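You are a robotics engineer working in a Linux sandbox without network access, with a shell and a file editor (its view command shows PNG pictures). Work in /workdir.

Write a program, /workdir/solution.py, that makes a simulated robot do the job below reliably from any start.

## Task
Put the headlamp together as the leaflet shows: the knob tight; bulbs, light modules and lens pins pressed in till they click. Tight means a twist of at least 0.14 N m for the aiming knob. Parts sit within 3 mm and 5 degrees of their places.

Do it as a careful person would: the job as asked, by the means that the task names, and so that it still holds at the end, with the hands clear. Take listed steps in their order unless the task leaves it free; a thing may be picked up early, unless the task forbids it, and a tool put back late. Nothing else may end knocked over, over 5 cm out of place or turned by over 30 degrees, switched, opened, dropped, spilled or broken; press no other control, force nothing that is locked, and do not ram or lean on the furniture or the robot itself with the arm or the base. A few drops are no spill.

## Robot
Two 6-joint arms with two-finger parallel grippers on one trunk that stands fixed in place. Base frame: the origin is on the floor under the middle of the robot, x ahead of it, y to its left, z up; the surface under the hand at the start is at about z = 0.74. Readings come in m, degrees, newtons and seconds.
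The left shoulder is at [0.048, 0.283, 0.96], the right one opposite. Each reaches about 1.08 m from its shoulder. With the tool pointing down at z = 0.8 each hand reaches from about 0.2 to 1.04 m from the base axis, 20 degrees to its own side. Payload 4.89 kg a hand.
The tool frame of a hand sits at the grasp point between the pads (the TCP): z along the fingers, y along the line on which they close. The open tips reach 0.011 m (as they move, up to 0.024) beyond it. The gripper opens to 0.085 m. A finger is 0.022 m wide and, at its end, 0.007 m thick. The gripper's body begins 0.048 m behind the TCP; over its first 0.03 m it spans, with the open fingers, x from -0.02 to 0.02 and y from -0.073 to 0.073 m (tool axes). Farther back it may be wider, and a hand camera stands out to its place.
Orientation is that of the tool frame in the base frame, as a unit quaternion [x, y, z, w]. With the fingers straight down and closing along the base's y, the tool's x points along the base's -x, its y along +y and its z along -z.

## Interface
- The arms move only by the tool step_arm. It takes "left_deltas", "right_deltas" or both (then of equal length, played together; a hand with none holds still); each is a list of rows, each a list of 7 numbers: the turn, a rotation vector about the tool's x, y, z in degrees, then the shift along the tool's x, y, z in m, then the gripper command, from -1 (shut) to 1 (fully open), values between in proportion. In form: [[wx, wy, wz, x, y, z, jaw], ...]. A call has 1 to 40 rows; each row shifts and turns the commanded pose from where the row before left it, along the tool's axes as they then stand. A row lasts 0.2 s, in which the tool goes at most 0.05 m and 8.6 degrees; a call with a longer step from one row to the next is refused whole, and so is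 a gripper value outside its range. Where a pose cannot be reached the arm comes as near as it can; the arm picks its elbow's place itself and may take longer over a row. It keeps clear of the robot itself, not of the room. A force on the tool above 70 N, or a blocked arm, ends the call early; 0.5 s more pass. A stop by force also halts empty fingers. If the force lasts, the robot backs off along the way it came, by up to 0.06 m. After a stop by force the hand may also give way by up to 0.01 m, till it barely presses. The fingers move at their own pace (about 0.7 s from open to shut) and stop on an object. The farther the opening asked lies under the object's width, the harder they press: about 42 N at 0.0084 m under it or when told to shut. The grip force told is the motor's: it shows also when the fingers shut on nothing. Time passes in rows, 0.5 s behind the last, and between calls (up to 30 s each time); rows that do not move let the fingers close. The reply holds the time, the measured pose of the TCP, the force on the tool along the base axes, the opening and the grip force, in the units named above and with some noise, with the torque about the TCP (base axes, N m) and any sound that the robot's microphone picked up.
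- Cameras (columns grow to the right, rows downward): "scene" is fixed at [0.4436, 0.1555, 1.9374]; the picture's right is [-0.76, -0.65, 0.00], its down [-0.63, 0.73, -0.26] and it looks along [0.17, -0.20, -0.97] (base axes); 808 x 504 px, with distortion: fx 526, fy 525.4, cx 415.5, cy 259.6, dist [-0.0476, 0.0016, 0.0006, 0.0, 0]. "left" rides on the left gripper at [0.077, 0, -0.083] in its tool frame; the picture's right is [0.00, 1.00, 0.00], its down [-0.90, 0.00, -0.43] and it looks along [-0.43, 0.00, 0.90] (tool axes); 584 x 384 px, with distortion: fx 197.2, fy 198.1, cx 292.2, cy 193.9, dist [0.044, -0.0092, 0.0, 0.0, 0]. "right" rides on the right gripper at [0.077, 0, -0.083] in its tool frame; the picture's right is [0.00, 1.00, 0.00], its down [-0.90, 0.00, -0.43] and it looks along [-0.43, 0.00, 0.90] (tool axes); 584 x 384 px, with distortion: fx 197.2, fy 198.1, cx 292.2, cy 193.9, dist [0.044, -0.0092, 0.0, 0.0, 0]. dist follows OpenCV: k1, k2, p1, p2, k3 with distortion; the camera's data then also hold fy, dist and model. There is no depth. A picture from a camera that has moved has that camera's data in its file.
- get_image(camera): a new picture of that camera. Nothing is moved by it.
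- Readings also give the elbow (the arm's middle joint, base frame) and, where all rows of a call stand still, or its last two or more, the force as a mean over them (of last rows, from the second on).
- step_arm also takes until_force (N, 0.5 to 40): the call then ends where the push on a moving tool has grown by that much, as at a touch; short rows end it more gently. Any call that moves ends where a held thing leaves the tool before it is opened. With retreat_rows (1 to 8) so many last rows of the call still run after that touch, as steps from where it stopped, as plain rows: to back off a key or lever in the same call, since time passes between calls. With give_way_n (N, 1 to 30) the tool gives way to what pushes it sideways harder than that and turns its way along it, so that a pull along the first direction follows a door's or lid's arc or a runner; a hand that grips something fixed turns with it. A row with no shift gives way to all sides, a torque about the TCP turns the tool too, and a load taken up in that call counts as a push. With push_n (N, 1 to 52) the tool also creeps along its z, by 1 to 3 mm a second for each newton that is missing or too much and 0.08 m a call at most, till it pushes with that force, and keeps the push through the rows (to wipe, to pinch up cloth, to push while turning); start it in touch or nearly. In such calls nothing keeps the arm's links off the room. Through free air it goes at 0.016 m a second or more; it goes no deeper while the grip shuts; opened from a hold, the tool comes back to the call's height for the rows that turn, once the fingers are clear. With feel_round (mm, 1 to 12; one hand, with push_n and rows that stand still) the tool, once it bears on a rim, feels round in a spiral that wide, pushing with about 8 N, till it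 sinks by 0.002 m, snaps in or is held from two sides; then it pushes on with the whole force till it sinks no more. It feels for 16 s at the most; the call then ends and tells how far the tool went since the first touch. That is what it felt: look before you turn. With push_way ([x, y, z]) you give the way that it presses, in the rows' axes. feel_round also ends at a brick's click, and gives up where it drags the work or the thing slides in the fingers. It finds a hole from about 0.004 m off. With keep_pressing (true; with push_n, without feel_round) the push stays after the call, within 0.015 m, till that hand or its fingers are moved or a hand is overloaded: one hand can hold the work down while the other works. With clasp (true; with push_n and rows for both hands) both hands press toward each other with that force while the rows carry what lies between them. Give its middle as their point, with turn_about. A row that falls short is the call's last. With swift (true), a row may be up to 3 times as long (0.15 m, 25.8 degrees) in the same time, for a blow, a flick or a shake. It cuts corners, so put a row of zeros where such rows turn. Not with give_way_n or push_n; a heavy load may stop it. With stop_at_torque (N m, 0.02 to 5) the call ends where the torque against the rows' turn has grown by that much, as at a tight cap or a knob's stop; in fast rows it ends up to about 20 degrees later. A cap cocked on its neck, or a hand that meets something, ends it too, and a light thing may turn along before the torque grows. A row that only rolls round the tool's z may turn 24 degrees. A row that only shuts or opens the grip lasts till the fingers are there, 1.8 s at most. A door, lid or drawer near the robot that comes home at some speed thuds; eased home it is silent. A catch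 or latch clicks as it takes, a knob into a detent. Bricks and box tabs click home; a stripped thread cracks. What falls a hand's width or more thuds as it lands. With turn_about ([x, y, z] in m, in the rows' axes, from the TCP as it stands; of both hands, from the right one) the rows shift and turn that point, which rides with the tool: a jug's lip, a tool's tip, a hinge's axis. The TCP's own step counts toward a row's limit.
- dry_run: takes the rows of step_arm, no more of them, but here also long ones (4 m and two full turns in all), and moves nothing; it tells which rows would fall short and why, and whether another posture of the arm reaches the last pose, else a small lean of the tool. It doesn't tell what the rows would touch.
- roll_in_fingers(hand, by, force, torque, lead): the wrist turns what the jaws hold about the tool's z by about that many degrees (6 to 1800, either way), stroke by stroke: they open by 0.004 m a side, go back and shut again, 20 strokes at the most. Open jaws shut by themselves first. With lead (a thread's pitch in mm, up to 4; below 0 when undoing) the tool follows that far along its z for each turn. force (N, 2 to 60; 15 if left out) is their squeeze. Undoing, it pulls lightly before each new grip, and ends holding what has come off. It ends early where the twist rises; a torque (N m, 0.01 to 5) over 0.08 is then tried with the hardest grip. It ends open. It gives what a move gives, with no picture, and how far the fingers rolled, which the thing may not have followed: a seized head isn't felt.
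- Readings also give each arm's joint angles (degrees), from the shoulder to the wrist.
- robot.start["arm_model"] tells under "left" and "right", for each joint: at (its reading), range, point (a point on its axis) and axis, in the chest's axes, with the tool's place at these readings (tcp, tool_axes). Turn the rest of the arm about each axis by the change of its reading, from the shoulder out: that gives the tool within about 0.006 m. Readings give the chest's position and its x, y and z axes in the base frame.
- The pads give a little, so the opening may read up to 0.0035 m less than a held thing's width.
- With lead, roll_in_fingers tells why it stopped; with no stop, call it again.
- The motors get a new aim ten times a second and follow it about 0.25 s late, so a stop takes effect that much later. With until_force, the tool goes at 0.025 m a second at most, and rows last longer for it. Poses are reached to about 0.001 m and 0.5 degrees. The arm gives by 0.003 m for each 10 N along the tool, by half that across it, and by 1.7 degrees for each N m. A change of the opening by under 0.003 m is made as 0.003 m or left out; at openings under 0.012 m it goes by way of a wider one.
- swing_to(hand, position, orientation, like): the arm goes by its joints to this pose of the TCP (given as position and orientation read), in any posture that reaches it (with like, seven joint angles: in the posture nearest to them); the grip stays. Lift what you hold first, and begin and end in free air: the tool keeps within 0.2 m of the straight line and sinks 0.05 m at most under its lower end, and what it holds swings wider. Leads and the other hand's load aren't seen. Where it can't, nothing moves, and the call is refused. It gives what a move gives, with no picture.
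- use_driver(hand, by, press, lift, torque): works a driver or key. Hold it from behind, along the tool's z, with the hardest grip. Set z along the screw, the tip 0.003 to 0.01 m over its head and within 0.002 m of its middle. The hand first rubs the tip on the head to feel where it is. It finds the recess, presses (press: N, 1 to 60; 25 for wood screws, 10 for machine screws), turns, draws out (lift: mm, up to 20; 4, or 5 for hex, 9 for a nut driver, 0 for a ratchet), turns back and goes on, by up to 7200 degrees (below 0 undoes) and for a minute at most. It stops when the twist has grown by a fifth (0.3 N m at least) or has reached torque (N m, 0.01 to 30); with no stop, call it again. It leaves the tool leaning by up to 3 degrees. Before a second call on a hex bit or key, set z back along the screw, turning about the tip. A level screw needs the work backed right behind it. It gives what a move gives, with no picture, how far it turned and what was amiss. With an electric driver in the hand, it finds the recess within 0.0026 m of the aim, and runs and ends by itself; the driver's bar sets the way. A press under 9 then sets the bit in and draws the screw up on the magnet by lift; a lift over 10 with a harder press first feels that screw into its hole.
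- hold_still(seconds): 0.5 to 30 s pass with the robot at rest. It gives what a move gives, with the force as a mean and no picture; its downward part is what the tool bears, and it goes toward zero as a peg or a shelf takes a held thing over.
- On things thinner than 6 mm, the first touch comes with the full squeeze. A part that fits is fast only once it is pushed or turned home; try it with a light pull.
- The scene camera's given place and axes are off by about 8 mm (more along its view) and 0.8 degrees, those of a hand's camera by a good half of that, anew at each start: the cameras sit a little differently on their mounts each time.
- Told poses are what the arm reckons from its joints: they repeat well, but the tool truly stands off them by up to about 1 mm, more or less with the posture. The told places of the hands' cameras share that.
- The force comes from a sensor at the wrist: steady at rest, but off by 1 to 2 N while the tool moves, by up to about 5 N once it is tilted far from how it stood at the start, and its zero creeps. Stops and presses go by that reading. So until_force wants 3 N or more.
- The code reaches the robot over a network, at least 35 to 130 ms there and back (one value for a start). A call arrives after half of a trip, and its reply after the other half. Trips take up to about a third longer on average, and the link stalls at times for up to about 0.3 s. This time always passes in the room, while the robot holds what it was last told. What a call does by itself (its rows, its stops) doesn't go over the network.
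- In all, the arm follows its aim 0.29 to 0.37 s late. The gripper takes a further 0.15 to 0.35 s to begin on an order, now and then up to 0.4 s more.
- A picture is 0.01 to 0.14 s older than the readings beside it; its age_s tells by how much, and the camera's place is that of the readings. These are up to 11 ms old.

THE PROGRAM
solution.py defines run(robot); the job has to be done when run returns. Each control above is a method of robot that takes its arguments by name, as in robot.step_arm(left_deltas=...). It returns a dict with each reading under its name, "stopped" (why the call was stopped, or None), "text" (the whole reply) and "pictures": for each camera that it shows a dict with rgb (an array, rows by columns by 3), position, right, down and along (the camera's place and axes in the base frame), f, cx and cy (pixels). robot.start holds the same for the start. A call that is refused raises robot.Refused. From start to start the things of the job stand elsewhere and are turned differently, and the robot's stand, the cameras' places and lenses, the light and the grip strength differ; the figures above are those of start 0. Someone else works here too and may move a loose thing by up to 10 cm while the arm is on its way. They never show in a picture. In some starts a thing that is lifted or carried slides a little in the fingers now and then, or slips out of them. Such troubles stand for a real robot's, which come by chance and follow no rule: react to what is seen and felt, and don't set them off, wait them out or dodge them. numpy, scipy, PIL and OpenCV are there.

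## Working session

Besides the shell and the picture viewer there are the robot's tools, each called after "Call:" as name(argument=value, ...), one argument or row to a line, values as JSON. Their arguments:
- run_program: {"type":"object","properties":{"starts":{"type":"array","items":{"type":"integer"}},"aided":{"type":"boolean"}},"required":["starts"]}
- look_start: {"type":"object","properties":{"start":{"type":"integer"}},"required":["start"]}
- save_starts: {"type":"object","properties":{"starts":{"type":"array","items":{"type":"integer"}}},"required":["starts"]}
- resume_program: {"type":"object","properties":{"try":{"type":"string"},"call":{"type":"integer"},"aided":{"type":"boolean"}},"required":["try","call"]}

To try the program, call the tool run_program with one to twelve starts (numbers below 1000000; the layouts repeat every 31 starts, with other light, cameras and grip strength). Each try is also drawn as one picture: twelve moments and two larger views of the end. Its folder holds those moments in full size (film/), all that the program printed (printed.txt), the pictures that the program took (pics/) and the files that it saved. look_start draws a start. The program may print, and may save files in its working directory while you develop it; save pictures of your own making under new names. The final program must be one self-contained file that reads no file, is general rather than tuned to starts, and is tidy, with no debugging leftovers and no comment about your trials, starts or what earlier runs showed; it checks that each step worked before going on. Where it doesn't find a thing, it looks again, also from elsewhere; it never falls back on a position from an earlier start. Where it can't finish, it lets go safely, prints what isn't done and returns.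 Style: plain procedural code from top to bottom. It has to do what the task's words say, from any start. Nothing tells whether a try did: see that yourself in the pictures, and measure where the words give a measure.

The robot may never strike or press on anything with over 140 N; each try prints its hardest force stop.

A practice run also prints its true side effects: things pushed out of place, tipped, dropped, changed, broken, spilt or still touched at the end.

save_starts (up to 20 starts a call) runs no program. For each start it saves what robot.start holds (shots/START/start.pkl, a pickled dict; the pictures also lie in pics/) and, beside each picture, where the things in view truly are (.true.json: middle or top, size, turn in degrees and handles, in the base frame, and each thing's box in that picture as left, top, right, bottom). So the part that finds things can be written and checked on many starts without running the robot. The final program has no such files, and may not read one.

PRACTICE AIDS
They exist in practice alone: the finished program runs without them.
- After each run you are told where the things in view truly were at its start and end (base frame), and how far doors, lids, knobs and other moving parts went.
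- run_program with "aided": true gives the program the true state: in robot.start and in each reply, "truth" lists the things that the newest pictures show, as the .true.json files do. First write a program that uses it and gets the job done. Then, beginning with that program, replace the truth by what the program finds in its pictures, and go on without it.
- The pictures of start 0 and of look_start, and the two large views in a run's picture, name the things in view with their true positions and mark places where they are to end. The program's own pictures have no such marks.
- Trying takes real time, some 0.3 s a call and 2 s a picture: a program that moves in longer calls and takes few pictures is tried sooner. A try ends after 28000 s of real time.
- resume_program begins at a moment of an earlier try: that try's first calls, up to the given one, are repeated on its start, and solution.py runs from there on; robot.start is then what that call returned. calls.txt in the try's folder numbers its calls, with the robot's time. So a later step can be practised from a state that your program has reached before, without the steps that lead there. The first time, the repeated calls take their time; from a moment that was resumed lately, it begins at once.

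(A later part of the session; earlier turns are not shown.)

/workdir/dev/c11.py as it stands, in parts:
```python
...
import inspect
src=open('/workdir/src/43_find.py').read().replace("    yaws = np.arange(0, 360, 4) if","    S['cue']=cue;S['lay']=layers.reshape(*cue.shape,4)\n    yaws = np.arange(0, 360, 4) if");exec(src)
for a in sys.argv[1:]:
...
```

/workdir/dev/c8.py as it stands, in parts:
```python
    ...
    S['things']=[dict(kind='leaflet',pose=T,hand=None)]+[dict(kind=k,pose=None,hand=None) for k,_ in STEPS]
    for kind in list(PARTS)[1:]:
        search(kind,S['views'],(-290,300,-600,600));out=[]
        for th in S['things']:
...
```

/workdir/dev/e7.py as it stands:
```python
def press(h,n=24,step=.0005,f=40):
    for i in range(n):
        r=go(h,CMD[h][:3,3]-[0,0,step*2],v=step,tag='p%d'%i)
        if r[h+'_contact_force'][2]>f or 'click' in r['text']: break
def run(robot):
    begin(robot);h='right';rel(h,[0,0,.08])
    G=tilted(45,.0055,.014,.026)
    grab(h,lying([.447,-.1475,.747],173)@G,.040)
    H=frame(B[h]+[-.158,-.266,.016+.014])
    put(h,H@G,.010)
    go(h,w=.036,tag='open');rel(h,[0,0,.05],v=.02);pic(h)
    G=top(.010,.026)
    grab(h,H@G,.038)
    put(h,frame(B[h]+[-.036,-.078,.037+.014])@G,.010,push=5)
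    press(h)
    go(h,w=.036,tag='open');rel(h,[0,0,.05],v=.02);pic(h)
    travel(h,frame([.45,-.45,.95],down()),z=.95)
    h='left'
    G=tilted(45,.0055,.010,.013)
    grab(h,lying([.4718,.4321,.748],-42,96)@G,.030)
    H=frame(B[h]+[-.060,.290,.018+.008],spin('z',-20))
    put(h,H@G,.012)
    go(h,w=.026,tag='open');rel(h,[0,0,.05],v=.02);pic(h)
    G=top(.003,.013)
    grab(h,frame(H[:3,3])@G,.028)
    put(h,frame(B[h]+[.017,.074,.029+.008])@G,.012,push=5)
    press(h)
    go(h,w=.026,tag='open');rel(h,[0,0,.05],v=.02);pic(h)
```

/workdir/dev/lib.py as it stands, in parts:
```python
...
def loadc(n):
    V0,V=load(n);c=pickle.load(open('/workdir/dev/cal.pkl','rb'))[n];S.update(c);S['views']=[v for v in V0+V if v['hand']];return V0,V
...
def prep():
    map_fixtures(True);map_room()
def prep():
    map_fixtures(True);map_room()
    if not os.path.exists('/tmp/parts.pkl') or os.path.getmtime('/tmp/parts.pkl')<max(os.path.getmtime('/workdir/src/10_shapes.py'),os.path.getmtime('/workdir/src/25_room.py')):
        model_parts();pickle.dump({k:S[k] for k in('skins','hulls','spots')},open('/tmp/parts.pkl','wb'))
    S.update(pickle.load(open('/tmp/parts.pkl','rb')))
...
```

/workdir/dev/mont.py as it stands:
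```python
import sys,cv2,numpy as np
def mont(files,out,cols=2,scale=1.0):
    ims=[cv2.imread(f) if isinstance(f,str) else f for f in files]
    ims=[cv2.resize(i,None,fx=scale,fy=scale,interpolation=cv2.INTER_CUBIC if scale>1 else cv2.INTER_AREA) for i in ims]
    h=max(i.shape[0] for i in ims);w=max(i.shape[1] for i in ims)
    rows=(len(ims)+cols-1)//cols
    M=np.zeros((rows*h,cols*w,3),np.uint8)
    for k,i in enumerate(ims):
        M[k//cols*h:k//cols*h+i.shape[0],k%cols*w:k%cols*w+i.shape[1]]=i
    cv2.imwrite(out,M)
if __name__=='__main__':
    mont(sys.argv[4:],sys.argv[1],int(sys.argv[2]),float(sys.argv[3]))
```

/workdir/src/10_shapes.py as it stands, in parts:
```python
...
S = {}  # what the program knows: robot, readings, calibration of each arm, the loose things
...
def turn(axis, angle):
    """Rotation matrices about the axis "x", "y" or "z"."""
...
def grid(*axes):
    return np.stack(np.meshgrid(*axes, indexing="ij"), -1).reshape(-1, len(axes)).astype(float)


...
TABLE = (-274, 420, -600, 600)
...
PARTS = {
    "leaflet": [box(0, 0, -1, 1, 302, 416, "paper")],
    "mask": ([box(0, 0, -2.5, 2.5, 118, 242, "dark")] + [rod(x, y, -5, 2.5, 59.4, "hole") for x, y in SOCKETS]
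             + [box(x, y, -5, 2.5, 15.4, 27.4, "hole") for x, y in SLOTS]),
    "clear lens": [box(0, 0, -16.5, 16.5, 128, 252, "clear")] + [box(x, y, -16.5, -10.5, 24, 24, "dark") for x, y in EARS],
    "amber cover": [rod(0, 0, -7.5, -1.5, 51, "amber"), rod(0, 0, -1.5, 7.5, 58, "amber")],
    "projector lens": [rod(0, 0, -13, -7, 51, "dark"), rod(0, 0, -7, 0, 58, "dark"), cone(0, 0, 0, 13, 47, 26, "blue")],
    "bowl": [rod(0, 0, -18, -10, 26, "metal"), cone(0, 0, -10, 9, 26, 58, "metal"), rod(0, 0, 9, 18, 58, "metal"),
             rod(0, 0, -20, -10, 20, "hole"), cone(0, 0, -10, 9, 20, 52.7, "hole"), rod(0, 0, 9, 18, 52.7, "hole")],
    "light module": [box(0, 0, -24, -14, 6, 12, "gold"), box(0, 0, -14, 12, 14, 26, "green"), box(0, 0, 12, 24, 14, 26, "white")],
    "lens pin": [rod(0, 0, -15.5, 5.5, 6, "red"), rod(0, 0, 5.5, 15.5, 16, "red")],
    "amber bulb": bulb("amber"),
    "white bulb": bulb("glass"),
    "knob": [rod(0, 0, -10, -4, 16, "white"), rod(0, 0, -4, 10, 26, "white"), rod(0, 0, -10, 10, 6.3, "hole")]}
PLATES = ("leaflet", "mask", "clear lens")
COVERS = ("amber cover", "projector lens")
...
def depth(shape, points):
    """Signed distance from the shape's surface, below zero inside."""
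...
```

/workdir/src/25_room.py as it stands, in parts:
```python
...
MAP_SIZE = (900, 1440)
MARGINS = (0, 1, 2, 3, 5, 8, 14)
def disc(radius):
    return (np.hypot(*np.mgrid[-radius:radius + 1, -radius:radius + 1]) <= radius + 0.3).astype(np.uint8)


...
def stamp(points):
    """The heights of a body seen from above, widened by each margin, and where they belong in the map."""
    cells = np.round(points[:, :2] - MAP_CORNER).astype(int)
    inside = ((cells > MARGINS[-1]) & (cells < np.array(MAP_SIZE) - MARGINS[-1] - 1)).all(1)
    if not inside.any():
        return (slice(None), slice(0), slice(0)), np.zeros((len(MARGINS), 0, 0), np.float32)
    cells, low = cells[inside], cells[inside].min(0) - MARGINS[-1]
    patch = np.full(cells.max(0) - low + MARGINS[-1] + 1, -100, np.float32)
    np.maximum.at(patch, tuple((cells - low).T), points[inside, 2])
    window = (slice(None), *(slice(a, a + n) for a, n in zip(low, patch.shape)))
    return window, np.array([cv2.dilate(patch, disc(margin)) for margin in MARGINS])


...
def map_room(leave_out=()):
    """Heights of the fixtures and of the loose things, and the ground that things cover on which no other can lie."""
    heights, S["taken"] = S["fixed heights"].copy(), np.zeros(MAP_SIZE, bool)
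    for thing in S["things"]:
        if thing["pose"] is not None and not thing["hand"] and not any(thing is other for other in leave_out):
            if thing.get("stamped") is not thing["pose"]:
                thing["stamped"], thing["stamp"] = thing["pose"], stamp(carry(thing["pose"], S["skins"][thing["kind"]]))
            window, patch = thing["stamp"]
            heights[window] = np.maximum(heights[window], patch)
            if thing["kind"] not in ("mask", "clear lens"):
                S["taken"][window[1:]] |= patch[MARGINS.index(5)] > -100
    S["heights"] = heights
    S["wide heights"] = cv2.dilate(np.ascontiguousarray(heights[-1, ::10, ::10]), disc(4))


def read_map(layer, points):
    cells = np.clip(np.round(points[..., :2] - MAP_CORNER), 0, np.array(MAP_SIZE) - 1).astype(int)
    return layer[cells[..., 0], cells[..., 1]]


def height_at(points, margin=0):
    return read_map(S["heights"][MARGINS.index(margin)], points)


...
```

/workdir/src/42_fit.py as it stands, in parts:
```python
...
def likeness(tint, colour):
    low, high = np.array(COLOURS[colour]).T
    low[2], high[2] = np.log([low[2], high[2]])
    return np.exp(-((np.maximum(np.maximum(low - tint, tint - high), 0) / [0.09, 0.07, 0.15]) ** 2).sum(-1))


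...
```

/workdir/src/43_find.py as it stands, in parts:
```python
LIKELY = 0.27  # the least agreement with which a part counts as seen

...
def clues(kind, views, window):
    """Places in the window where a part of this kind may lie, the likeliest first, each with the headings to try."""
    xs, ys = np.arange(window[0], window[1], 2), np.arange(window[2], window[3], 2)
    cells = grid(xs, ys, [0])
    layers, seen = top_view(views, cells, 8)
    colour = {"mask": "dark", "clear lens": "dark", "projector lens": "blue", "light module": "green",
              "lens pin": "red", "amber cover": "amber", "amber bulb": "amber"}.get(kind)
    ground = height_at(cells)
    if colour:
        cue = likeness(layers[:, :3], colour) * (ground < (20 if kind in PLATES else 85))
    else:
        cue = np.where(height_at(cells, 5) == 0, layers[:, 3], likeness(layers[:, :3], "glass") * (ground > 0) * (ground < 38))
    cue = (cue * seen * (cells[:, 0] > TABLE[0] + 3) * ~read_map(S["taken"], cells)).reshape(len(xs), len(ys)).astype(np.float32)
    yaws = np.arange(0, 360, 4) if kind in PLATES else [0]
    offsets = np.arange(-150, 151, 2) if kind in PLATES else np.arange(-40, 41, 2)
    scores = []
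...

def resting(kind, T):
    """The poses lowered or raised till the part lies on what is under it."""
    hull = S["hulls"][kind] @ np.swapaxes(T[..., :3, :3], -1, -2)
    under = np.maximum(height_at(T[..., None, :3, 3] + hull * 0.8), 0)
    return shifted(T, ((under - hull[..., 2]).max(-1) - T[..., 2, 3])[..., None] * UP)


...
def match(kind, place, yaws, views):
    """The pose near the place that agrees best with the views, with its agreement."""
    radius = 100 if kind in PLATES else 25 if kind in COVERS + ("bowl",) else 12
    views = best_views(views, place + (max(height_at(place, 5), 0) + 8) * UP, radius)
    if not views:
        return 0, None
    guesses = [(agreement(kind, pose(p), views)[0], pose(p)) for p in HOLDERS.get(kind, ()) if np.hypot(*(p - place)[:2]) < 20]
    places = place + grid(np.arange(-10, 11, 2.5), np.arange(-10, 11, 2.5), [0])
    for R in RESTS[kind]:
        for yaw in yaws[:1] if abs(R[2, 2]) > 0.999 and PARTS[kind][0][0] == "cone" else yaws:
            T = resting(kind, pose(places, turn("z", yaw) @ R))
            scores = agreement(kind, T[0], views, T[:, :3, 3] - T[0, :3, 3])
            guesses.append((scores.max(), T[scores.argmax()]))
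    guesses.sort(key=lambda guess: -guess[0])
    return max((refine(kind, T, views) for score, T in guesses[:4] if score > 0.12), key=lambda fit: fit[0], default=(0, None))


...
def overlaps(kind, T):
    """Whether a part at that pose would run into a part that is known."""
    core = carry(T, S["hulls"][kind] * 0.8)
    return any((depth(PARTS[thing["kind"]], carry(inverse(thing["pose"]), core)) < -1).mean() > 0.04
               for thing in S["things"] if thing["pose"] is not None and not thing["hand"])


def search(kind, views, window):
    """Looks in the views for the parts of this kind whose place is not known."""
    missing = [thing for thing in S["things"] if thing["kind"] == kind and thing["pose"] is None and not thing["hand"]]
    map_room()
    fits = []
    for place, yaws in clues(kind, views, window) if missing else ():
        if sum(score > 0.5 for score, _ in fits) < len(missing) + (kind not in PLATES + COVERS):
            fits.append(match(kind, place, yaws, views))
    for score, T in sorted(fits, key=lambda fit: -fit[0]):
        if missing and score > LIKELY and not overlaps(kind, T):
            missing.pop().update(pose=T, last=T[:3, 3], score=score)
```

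View /workdir/view/a.png

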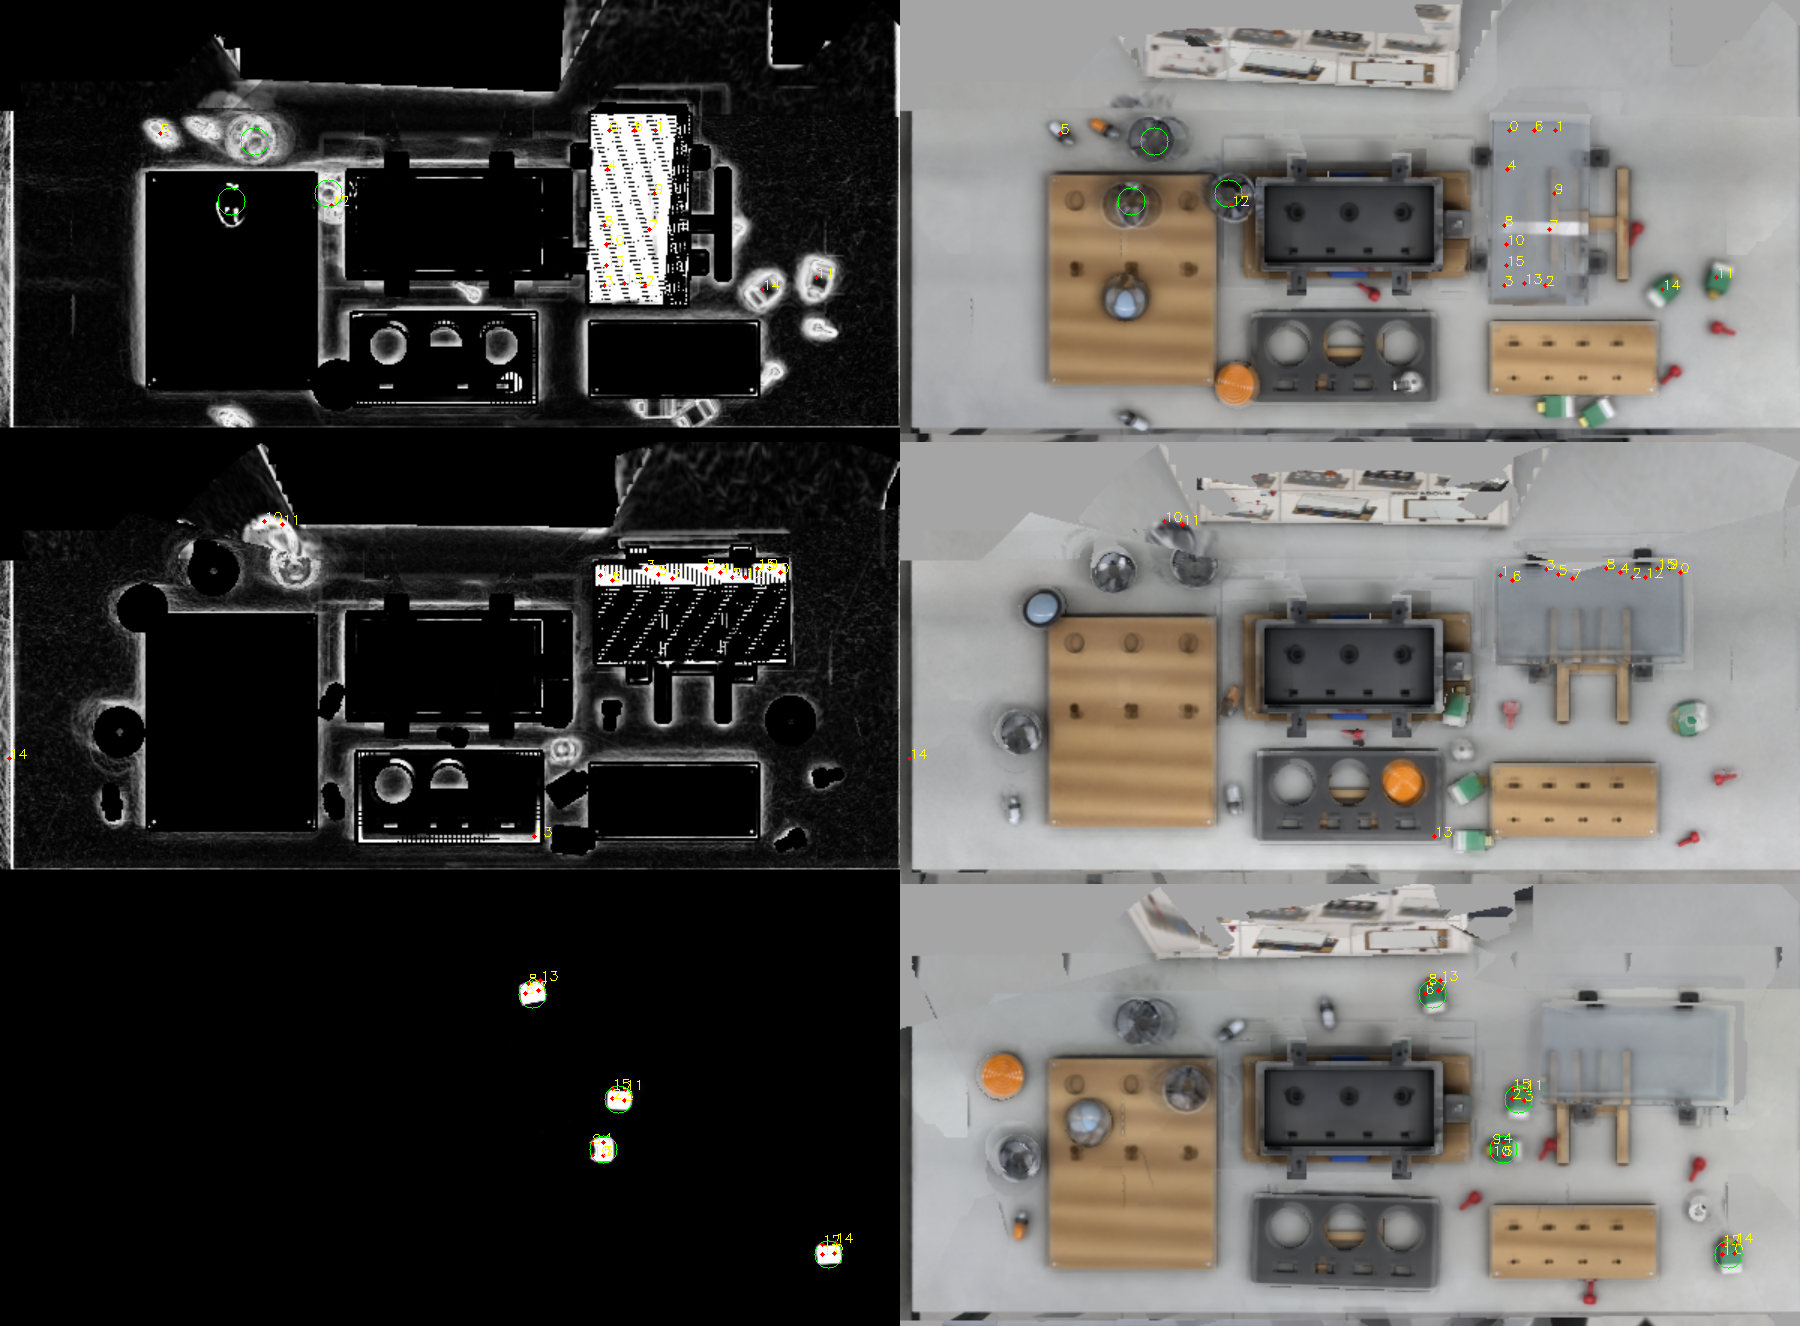

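```bash
cd /workdir && python3 - <<'P'
s=open('src/25_room.py').read()
s=s.replace('''    window = (slice(None), *(slice''','''    patch = cv2.morphologyEx(patch, cv2.MORPH_CLOSE, np.ones((3, 3), np.uint8))
    window = (slice(None), *(slice''')
s=s.replace('''    """Heights of the fixtures and of the loose things, and the ground that things cover on which no other can lie."""
    heights, S["taken"] = S["fixed heights"].copy(), np.zeros(MAP_SIZE, bool)
''','''    """Heights of the fixtures and of the loose things, and the ground taken by the clear lens (1) or a small thing (2)."""
    heights, S["taken"] = S["fixed heights"].copy(), np.zeros(MAP_SIZE, np.uint8)
''')
s=s.replace('''            if thing["kind"] not in ("mask", "clear lens"):
                S["taken"][window[1:]] |= patch[MARGINS.index(5)] > -100
''','''            S["taken"][window[1:]][patch[MARGINS.index(5)] > -100] |= {"mask": 0, "clear lens": 1}.get(thing["kind"], 2)
''')
open('src/25_room.py','w').write(s)
s=open('src/10_shapes.py').read()
b=s[s.index('    "bowl": [rod'):s.index('    "light module": [box')]
s=s.replace(b,'').replace('''    "white bulb": bulb''',b+'''    "white bulb": bulb''')
open('src/10_shapes.py','w').write(s)
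s=open('src/43_find.py').read()
a=s.index('    ground = height_at(cells)');b=s.index('def resting')
s=s[:a]+'''    ground, taken = height_at(cells), read_map(S["taken"], cells)
    if colour:
        cue = likeness(layers[:, :3], colour) * (ground < (20 if kind in PLATES else 110)) * (taken < 2)
    else:
        level = -cv2.dilate(-ground.reshape(len(xs), -1), disc(2)).ravel() > height_at(cells, 5) - 3
        cue = np.maximum(layers[:, 3] * likeness(layers[:, :3], "metal"), likeness(layers[:, :3], "glass") * (ground > 0))
        cue *= level * (ground < 40) * (taken == 0)
    cue = (cue * seen * (cells[:, 0] > TABLE[0] + 3) * (abs(cells[:, 1]) < TABLE[3] - 12)).reshape(len(xs), -1).astype(np.float32)
    radius = 26 if kind in PLATES + COVERS + ("bowl",) else 12
    if kind in PLATES:
        yaws, offsets, scores = np.arange(0, 180, 4), np.arange(-150, 151, 2), []
        dark = [body for body in PARTS[kind] if body[-1] == "dark"]
        for yaw in yaws:
            d = depth(dark, grid(offsets, offsets, [dark[0][3] + 2.5]) @ turn("z", yaw)).reshape(len(offsets), -1)
            kernel = (d < 0) / (d < 0).sum() - 0.5 * (abs(d - 10) < 4) / (abs(d - 10) < 4).sum()
            scores.append(cv2.filter2D(cue, -1, kernel.astype(np.float32), borderType=cv2.BORDER_CONSTANT))
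        scores = np.array(scores)
    else:
        scores = cv2.GaussianBlur(cue, (0, 0), radius / 4, borderType=cv2.BORDER_CONSTANT)[None]
    found = []
    while scores.max() > 0.1 and len(found) < (4 if kind in PLATES else 12):
        k, i, j = np.unravel_index(scores.argmax(), scores.shape)
        found.append((np.array([xs[i], ys[j], 0.0]), yaws[k] + np.array([0, 180]) if kind in PLATES else np.arange(0, 360, 20)))
        scores[:, np.hypot(xs[:, None] - xs[i], ys - ys[j]) < (1.0 if kind == "bowl" else 1.3) * radius] = 0
    return found


'''+s[b:]
s=s.replace("    places = place + grid(np.arange(-10, 11, 2.5), np.arange(-10, 11, 2.5), [0])\n","    offsets = np.arange(-15, 16, 2.5) if kind == \"bowl\" else np.arange(-10, 11, 2.5)\n    places = place + grid(offsets, offsets, [0])\n")
a=s.index('def search(')
s=s[:a]+'''def search(views, window):
    """Looks in the views for the parts whose place is not known: first for clear matches, then for likely ones."""
    for least in (CLEAR, LIKELY):
        for kind in PARTS:
            missing = [thing for thing in S["things"] if thing["kind"] == kind and thing["pose"] is None and not thing["hand"]]
            if kind == "leaflet" or not missing:
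                continue
            map_room()
            fits = []
            for place, yaws in clues(kind, views, window):
                sure = [T[:2, 3] for score, T in fits if score > CLEAR + 0.08]
                if len(sure) < len(missing) and all(np.linalg.norm(p - place[:2]) > 22 for p in sure):
                    fits.append(match(kind, place, yaws, views))
            for score, T in sorted(fits, key=lambda fit: -fit[0]):
                if missing and score > least and not overlaps(kind, T):
                    missing.pop().update(pose=T, last=T[:3, 3], score=score)


'''
s=s.replace("LIKELY = 0.27  # the least agreement with which a part counts as seen","CLEAR, LIKELY = 0.4, 0.27  # agreements with which a part counts as seen")
open('src/43_find.py','w').write(s)
s=open('dev/c8.py').read()
s=s.replace("    for kind in list(PARTS)[1:]:\n        search(kind,S['views'],(-290,300,-600,600));out=[]","    search(S['views'],(-290,300,-600,600))\n    for kind in list(PARTS)[1:]:\n        out=[]")
open('dev/c8.py','w').write(s)
P
python3 -c "
exec(open('/workdir/dev/lib.py').read())
loadc(0);prep()"
(python3 dev/c8.py 0 2 3 4 9 10 > /tmp/o1 2>&1 &) ; python3 dev/c8.py 12 16 19 22 28 30 > /tmp/o2 2>&1; sleep 8; cat /tmp/o1 /tmp/o2
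```

```text
  bulb: 0.39;  bowl: 0.57, 0.53, 0.56;  bulb: 0.44, 0.47;  knob: 0.53 t179; <- 0  51s
  bulb: MISSING;  bowl: 0.48, 0.50, 0.58;  bulb: 0.39, 0.47;  knob: 0.84 t1; <- 2  49s
  bulb: 0.31;  bowl: 0.44 e3.8 t2/0, 0.53, 0.58;  bulb: 0.45, 0.50;  knob: 0.74 t0; <- 3  37s
  bulb: 0.37 e2.2 t94/96;  bowl: 0.56, 0.57, 0.59;  bulb: 0.48 e1.9 t96/96, 0.43 e0.6 t89/96;  knob: 0.83 t0; <- 4  48s
  bulb: MISSING;  bowl: 0.51, 0.65, 0.68;  bulb: 0.33 BAD[182. 280.   7.], 0.53;  knob: 0.51 t89; <- 9  45s
  bulb: 0.42;  bowl: 0.46 e1.8 t57/57, 0.55, 0.56;  bulb: 0.47, 0.50;  knob: 0.78 t1; <- 10  47s
  bulb: 0.41;  bowl: 0.66, 0.52, 0.60;  bulb: 0.48 BAD[ 193. -581.    9.], 0.44;  knob: 0.50 t98; <- 12  57s
  bulb: 0.31;  bowl: 0.38 e2.1 t57/57, 0.44 e1.9 t56/57, 0.42 e2.4 t1/0;  bulb: 0.32 e2.4 t95/96, 0.45;  knob: 0.48 t87; <- 16  66s
  bulb: 0.46;  bowl: 0.55, 0.57, 0.61;  bulb: 0.47, 0.47;  knob: 0.67 t0; <- 19  29s
  bulb: 0.40;  bowl: 0.51, 0.53, 0.56;  bulb: 0.36, 0.44;  knob: 0.31 t93; <- 22  55s
  bulb: 0.28;  bowl: 0.46 e1.8 t6/0, 0.52, 0.56;  bulb: 0.37, 0.41 e3.8 t77/96;  knob: 0.89 t1; <- 28  70s
  bulb: 0.40;  bowl: 0.46, 0.59, 0.65;  bulb: 0.50, 0.51;  knob: 0.88 t0; <- 30  29s
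```

```bash
cd /workdir
grep -n -i -B1 -A14 "knob" dev/e7.py | cut -c1-220 | head -50; grep -h -i "roll\|twist" runs/00[89]_*/printed.txt | cut -c1-700 | head -5
```

```text
roll       t140.3 p[704.6 -76.6 828.1] e[-0.1 -0.3  0.1] [-0.2 -0.2  0.2] F[-0.1, -0.5, -0.1] T[0.06, -0.05, -0.01] w37.7 g0.0 fingers rolled: 360.0 strokes: 3
[17.5, 41.5, 0.0, 81.1, 124.0, 90.1, 106.6] ['stopped', 'text', 'time_s', 'chest position', 'chest axes', 'fingers rolled', 'strokes', 'pictures']
roll       t169.9 p[704.4 -76.2 828.2] e[-0.3  0.1  0.2] [-0.6 -0.7  0.8] F[0.7, -0.5, -0.1] T[0.07, 0.1, 0.0] w37.7 g0.0 fingers rolled: 360.0 strokes: 3
[17.7, 41.4, 0.0, 81.3, 124.5, 90.5, 106.2] ['stopped', 'text', 'time_s', 'chest position', 'chest axes', 'fingers rolled', 'strokes', 'pictures']
roll       t209.9 p[704.4 -76.3 829.8] e[-0.3  0.   1.8] [-2.9 -1.4 76. ] F[0.0, 0.0, 0.2] T[0.01, -0.02, 0.0] w37.7 g0.1 fingers rolled: 308.0 strokes: 4 stopped: the twist at the wrist rose to the torque asked for
```

```bash
cd /workdir && cut -c1-200 runs/008_*/printed.txt | grep -v "^\[" | head -24; cut -c1-260 runs/009_*/printed.txt | grep -v "^\[" | head -8; grep -n -i "roll_in" dev/*.py | cut -c1-250
```

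```text
roll       t140.3 p[704.6 -76.6 828.1] e[-0.1 -0.3  0.1] [-0.2 -0.2  0.2] F[-0.1, -0.5, -0.1] T[0.06, -0.05, -0.01] w37.7 g0.0 fingers rolled: 360.0 strokes: 3
roll       t169.9 p[704.4 -76.2 828.2] e[-0.3  0.1  0.2] [-0.6 -0.7  0.8] F[0.7, -0.5, -0.1] T[0.07, 0.1, 0.0] w37.7 g0.0 fingers rolled: 360.0 strokes: 3
roll       t209.9 p[704.4 -76.3 829.8] e[-0.3  0.   1.8] [-2.9 -1.4 76. ] F[0.0, 0.0, 0.2] T[0.01, -0.02, 0.0] w37.7 g0.1 fingers rolled: 308.0 strokes: 4 stopped: the twist at the wrist rose to the t
roll       t223.5 p[704.4 -76.3 829.9] e[-0.3  0.   1.9] [-2.9 -1.3 74.1] F[0.2, 0.0, 0.0] T[-0.01, 0.01, -0.01] w38.4 g0.0 fingers rolled: 0.0 strokes: 2 stopped: the twist at the wrist rose to the t
travel [ 18.  36.  78. 116.  91.  33.] [ 22.  31. 121. 127. 129. -53.]
down       t233.9 p[ 451.7 -282.7  779.6] e[ 0.2 -0.2 13.3] [-0.2  0.2 -0.1] F[-0.2, 1.1, 2.3] T[-0.01, 0.08, -0.13] w42.4 g0.1 stopped in row 4 (right hand): the force on the tool changed by as much as was asked; the commanded pose now lies on the row's line,
shut       t235.4 p[ 451.9 -282.6  779.8] e[0.2 0.1 0.2] [-0.   0.2 -0.1] F[1.0, 1.1, 1.2] T[0.0, 0.08, -0.13] w0.0 g40.9
lift       t236.7 p[ 451.6 -282.8  829.4] e[-0.1 -0.1 -0.2] [-0.   0.2 -0.1] F[1.5, 1.0, 1.1] T[0.01, 0.12, -0.17] w0.0 g40.3
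travel [ 22.  23. 120. 117. 129. -53.] [ 16.  40. 140. 223. 101.  11.]
over       t244.8 p[ 527.7 -196.8  807.5] e[-0.2 -0.5  0.3] [ 0.1 -0.   0. ] F[1.9, -1.3, 1.4] T[0.11, 0.31, 0.16] w0.0 g40.4
touch      t247.2 p[ 527.4 -196.7  793.8] e[-0.5 -0.4  0.6] [ 0.1 -0.   0. ] F[1.8, -2.1, 1.4] T[0.19, 0.31, 0.24] w0.0 g40.8
left 0.0006014096307153105
dev/e4.py:16:        S['r']=robot.roll_in_fingers(hand=h,by=360,force=15,torque=0.2,lead=1.0);say(h,'roll')
dev/e5.py:4:        S['r']=robot.roll_in_fingers(hand=h,by=360,force=15,torque=0.2,lead=1.0);say(h,'roll');print(S['r']['right_joint angles'],[k for k in S['r'] if not k.startswith(('left','right'))])
```

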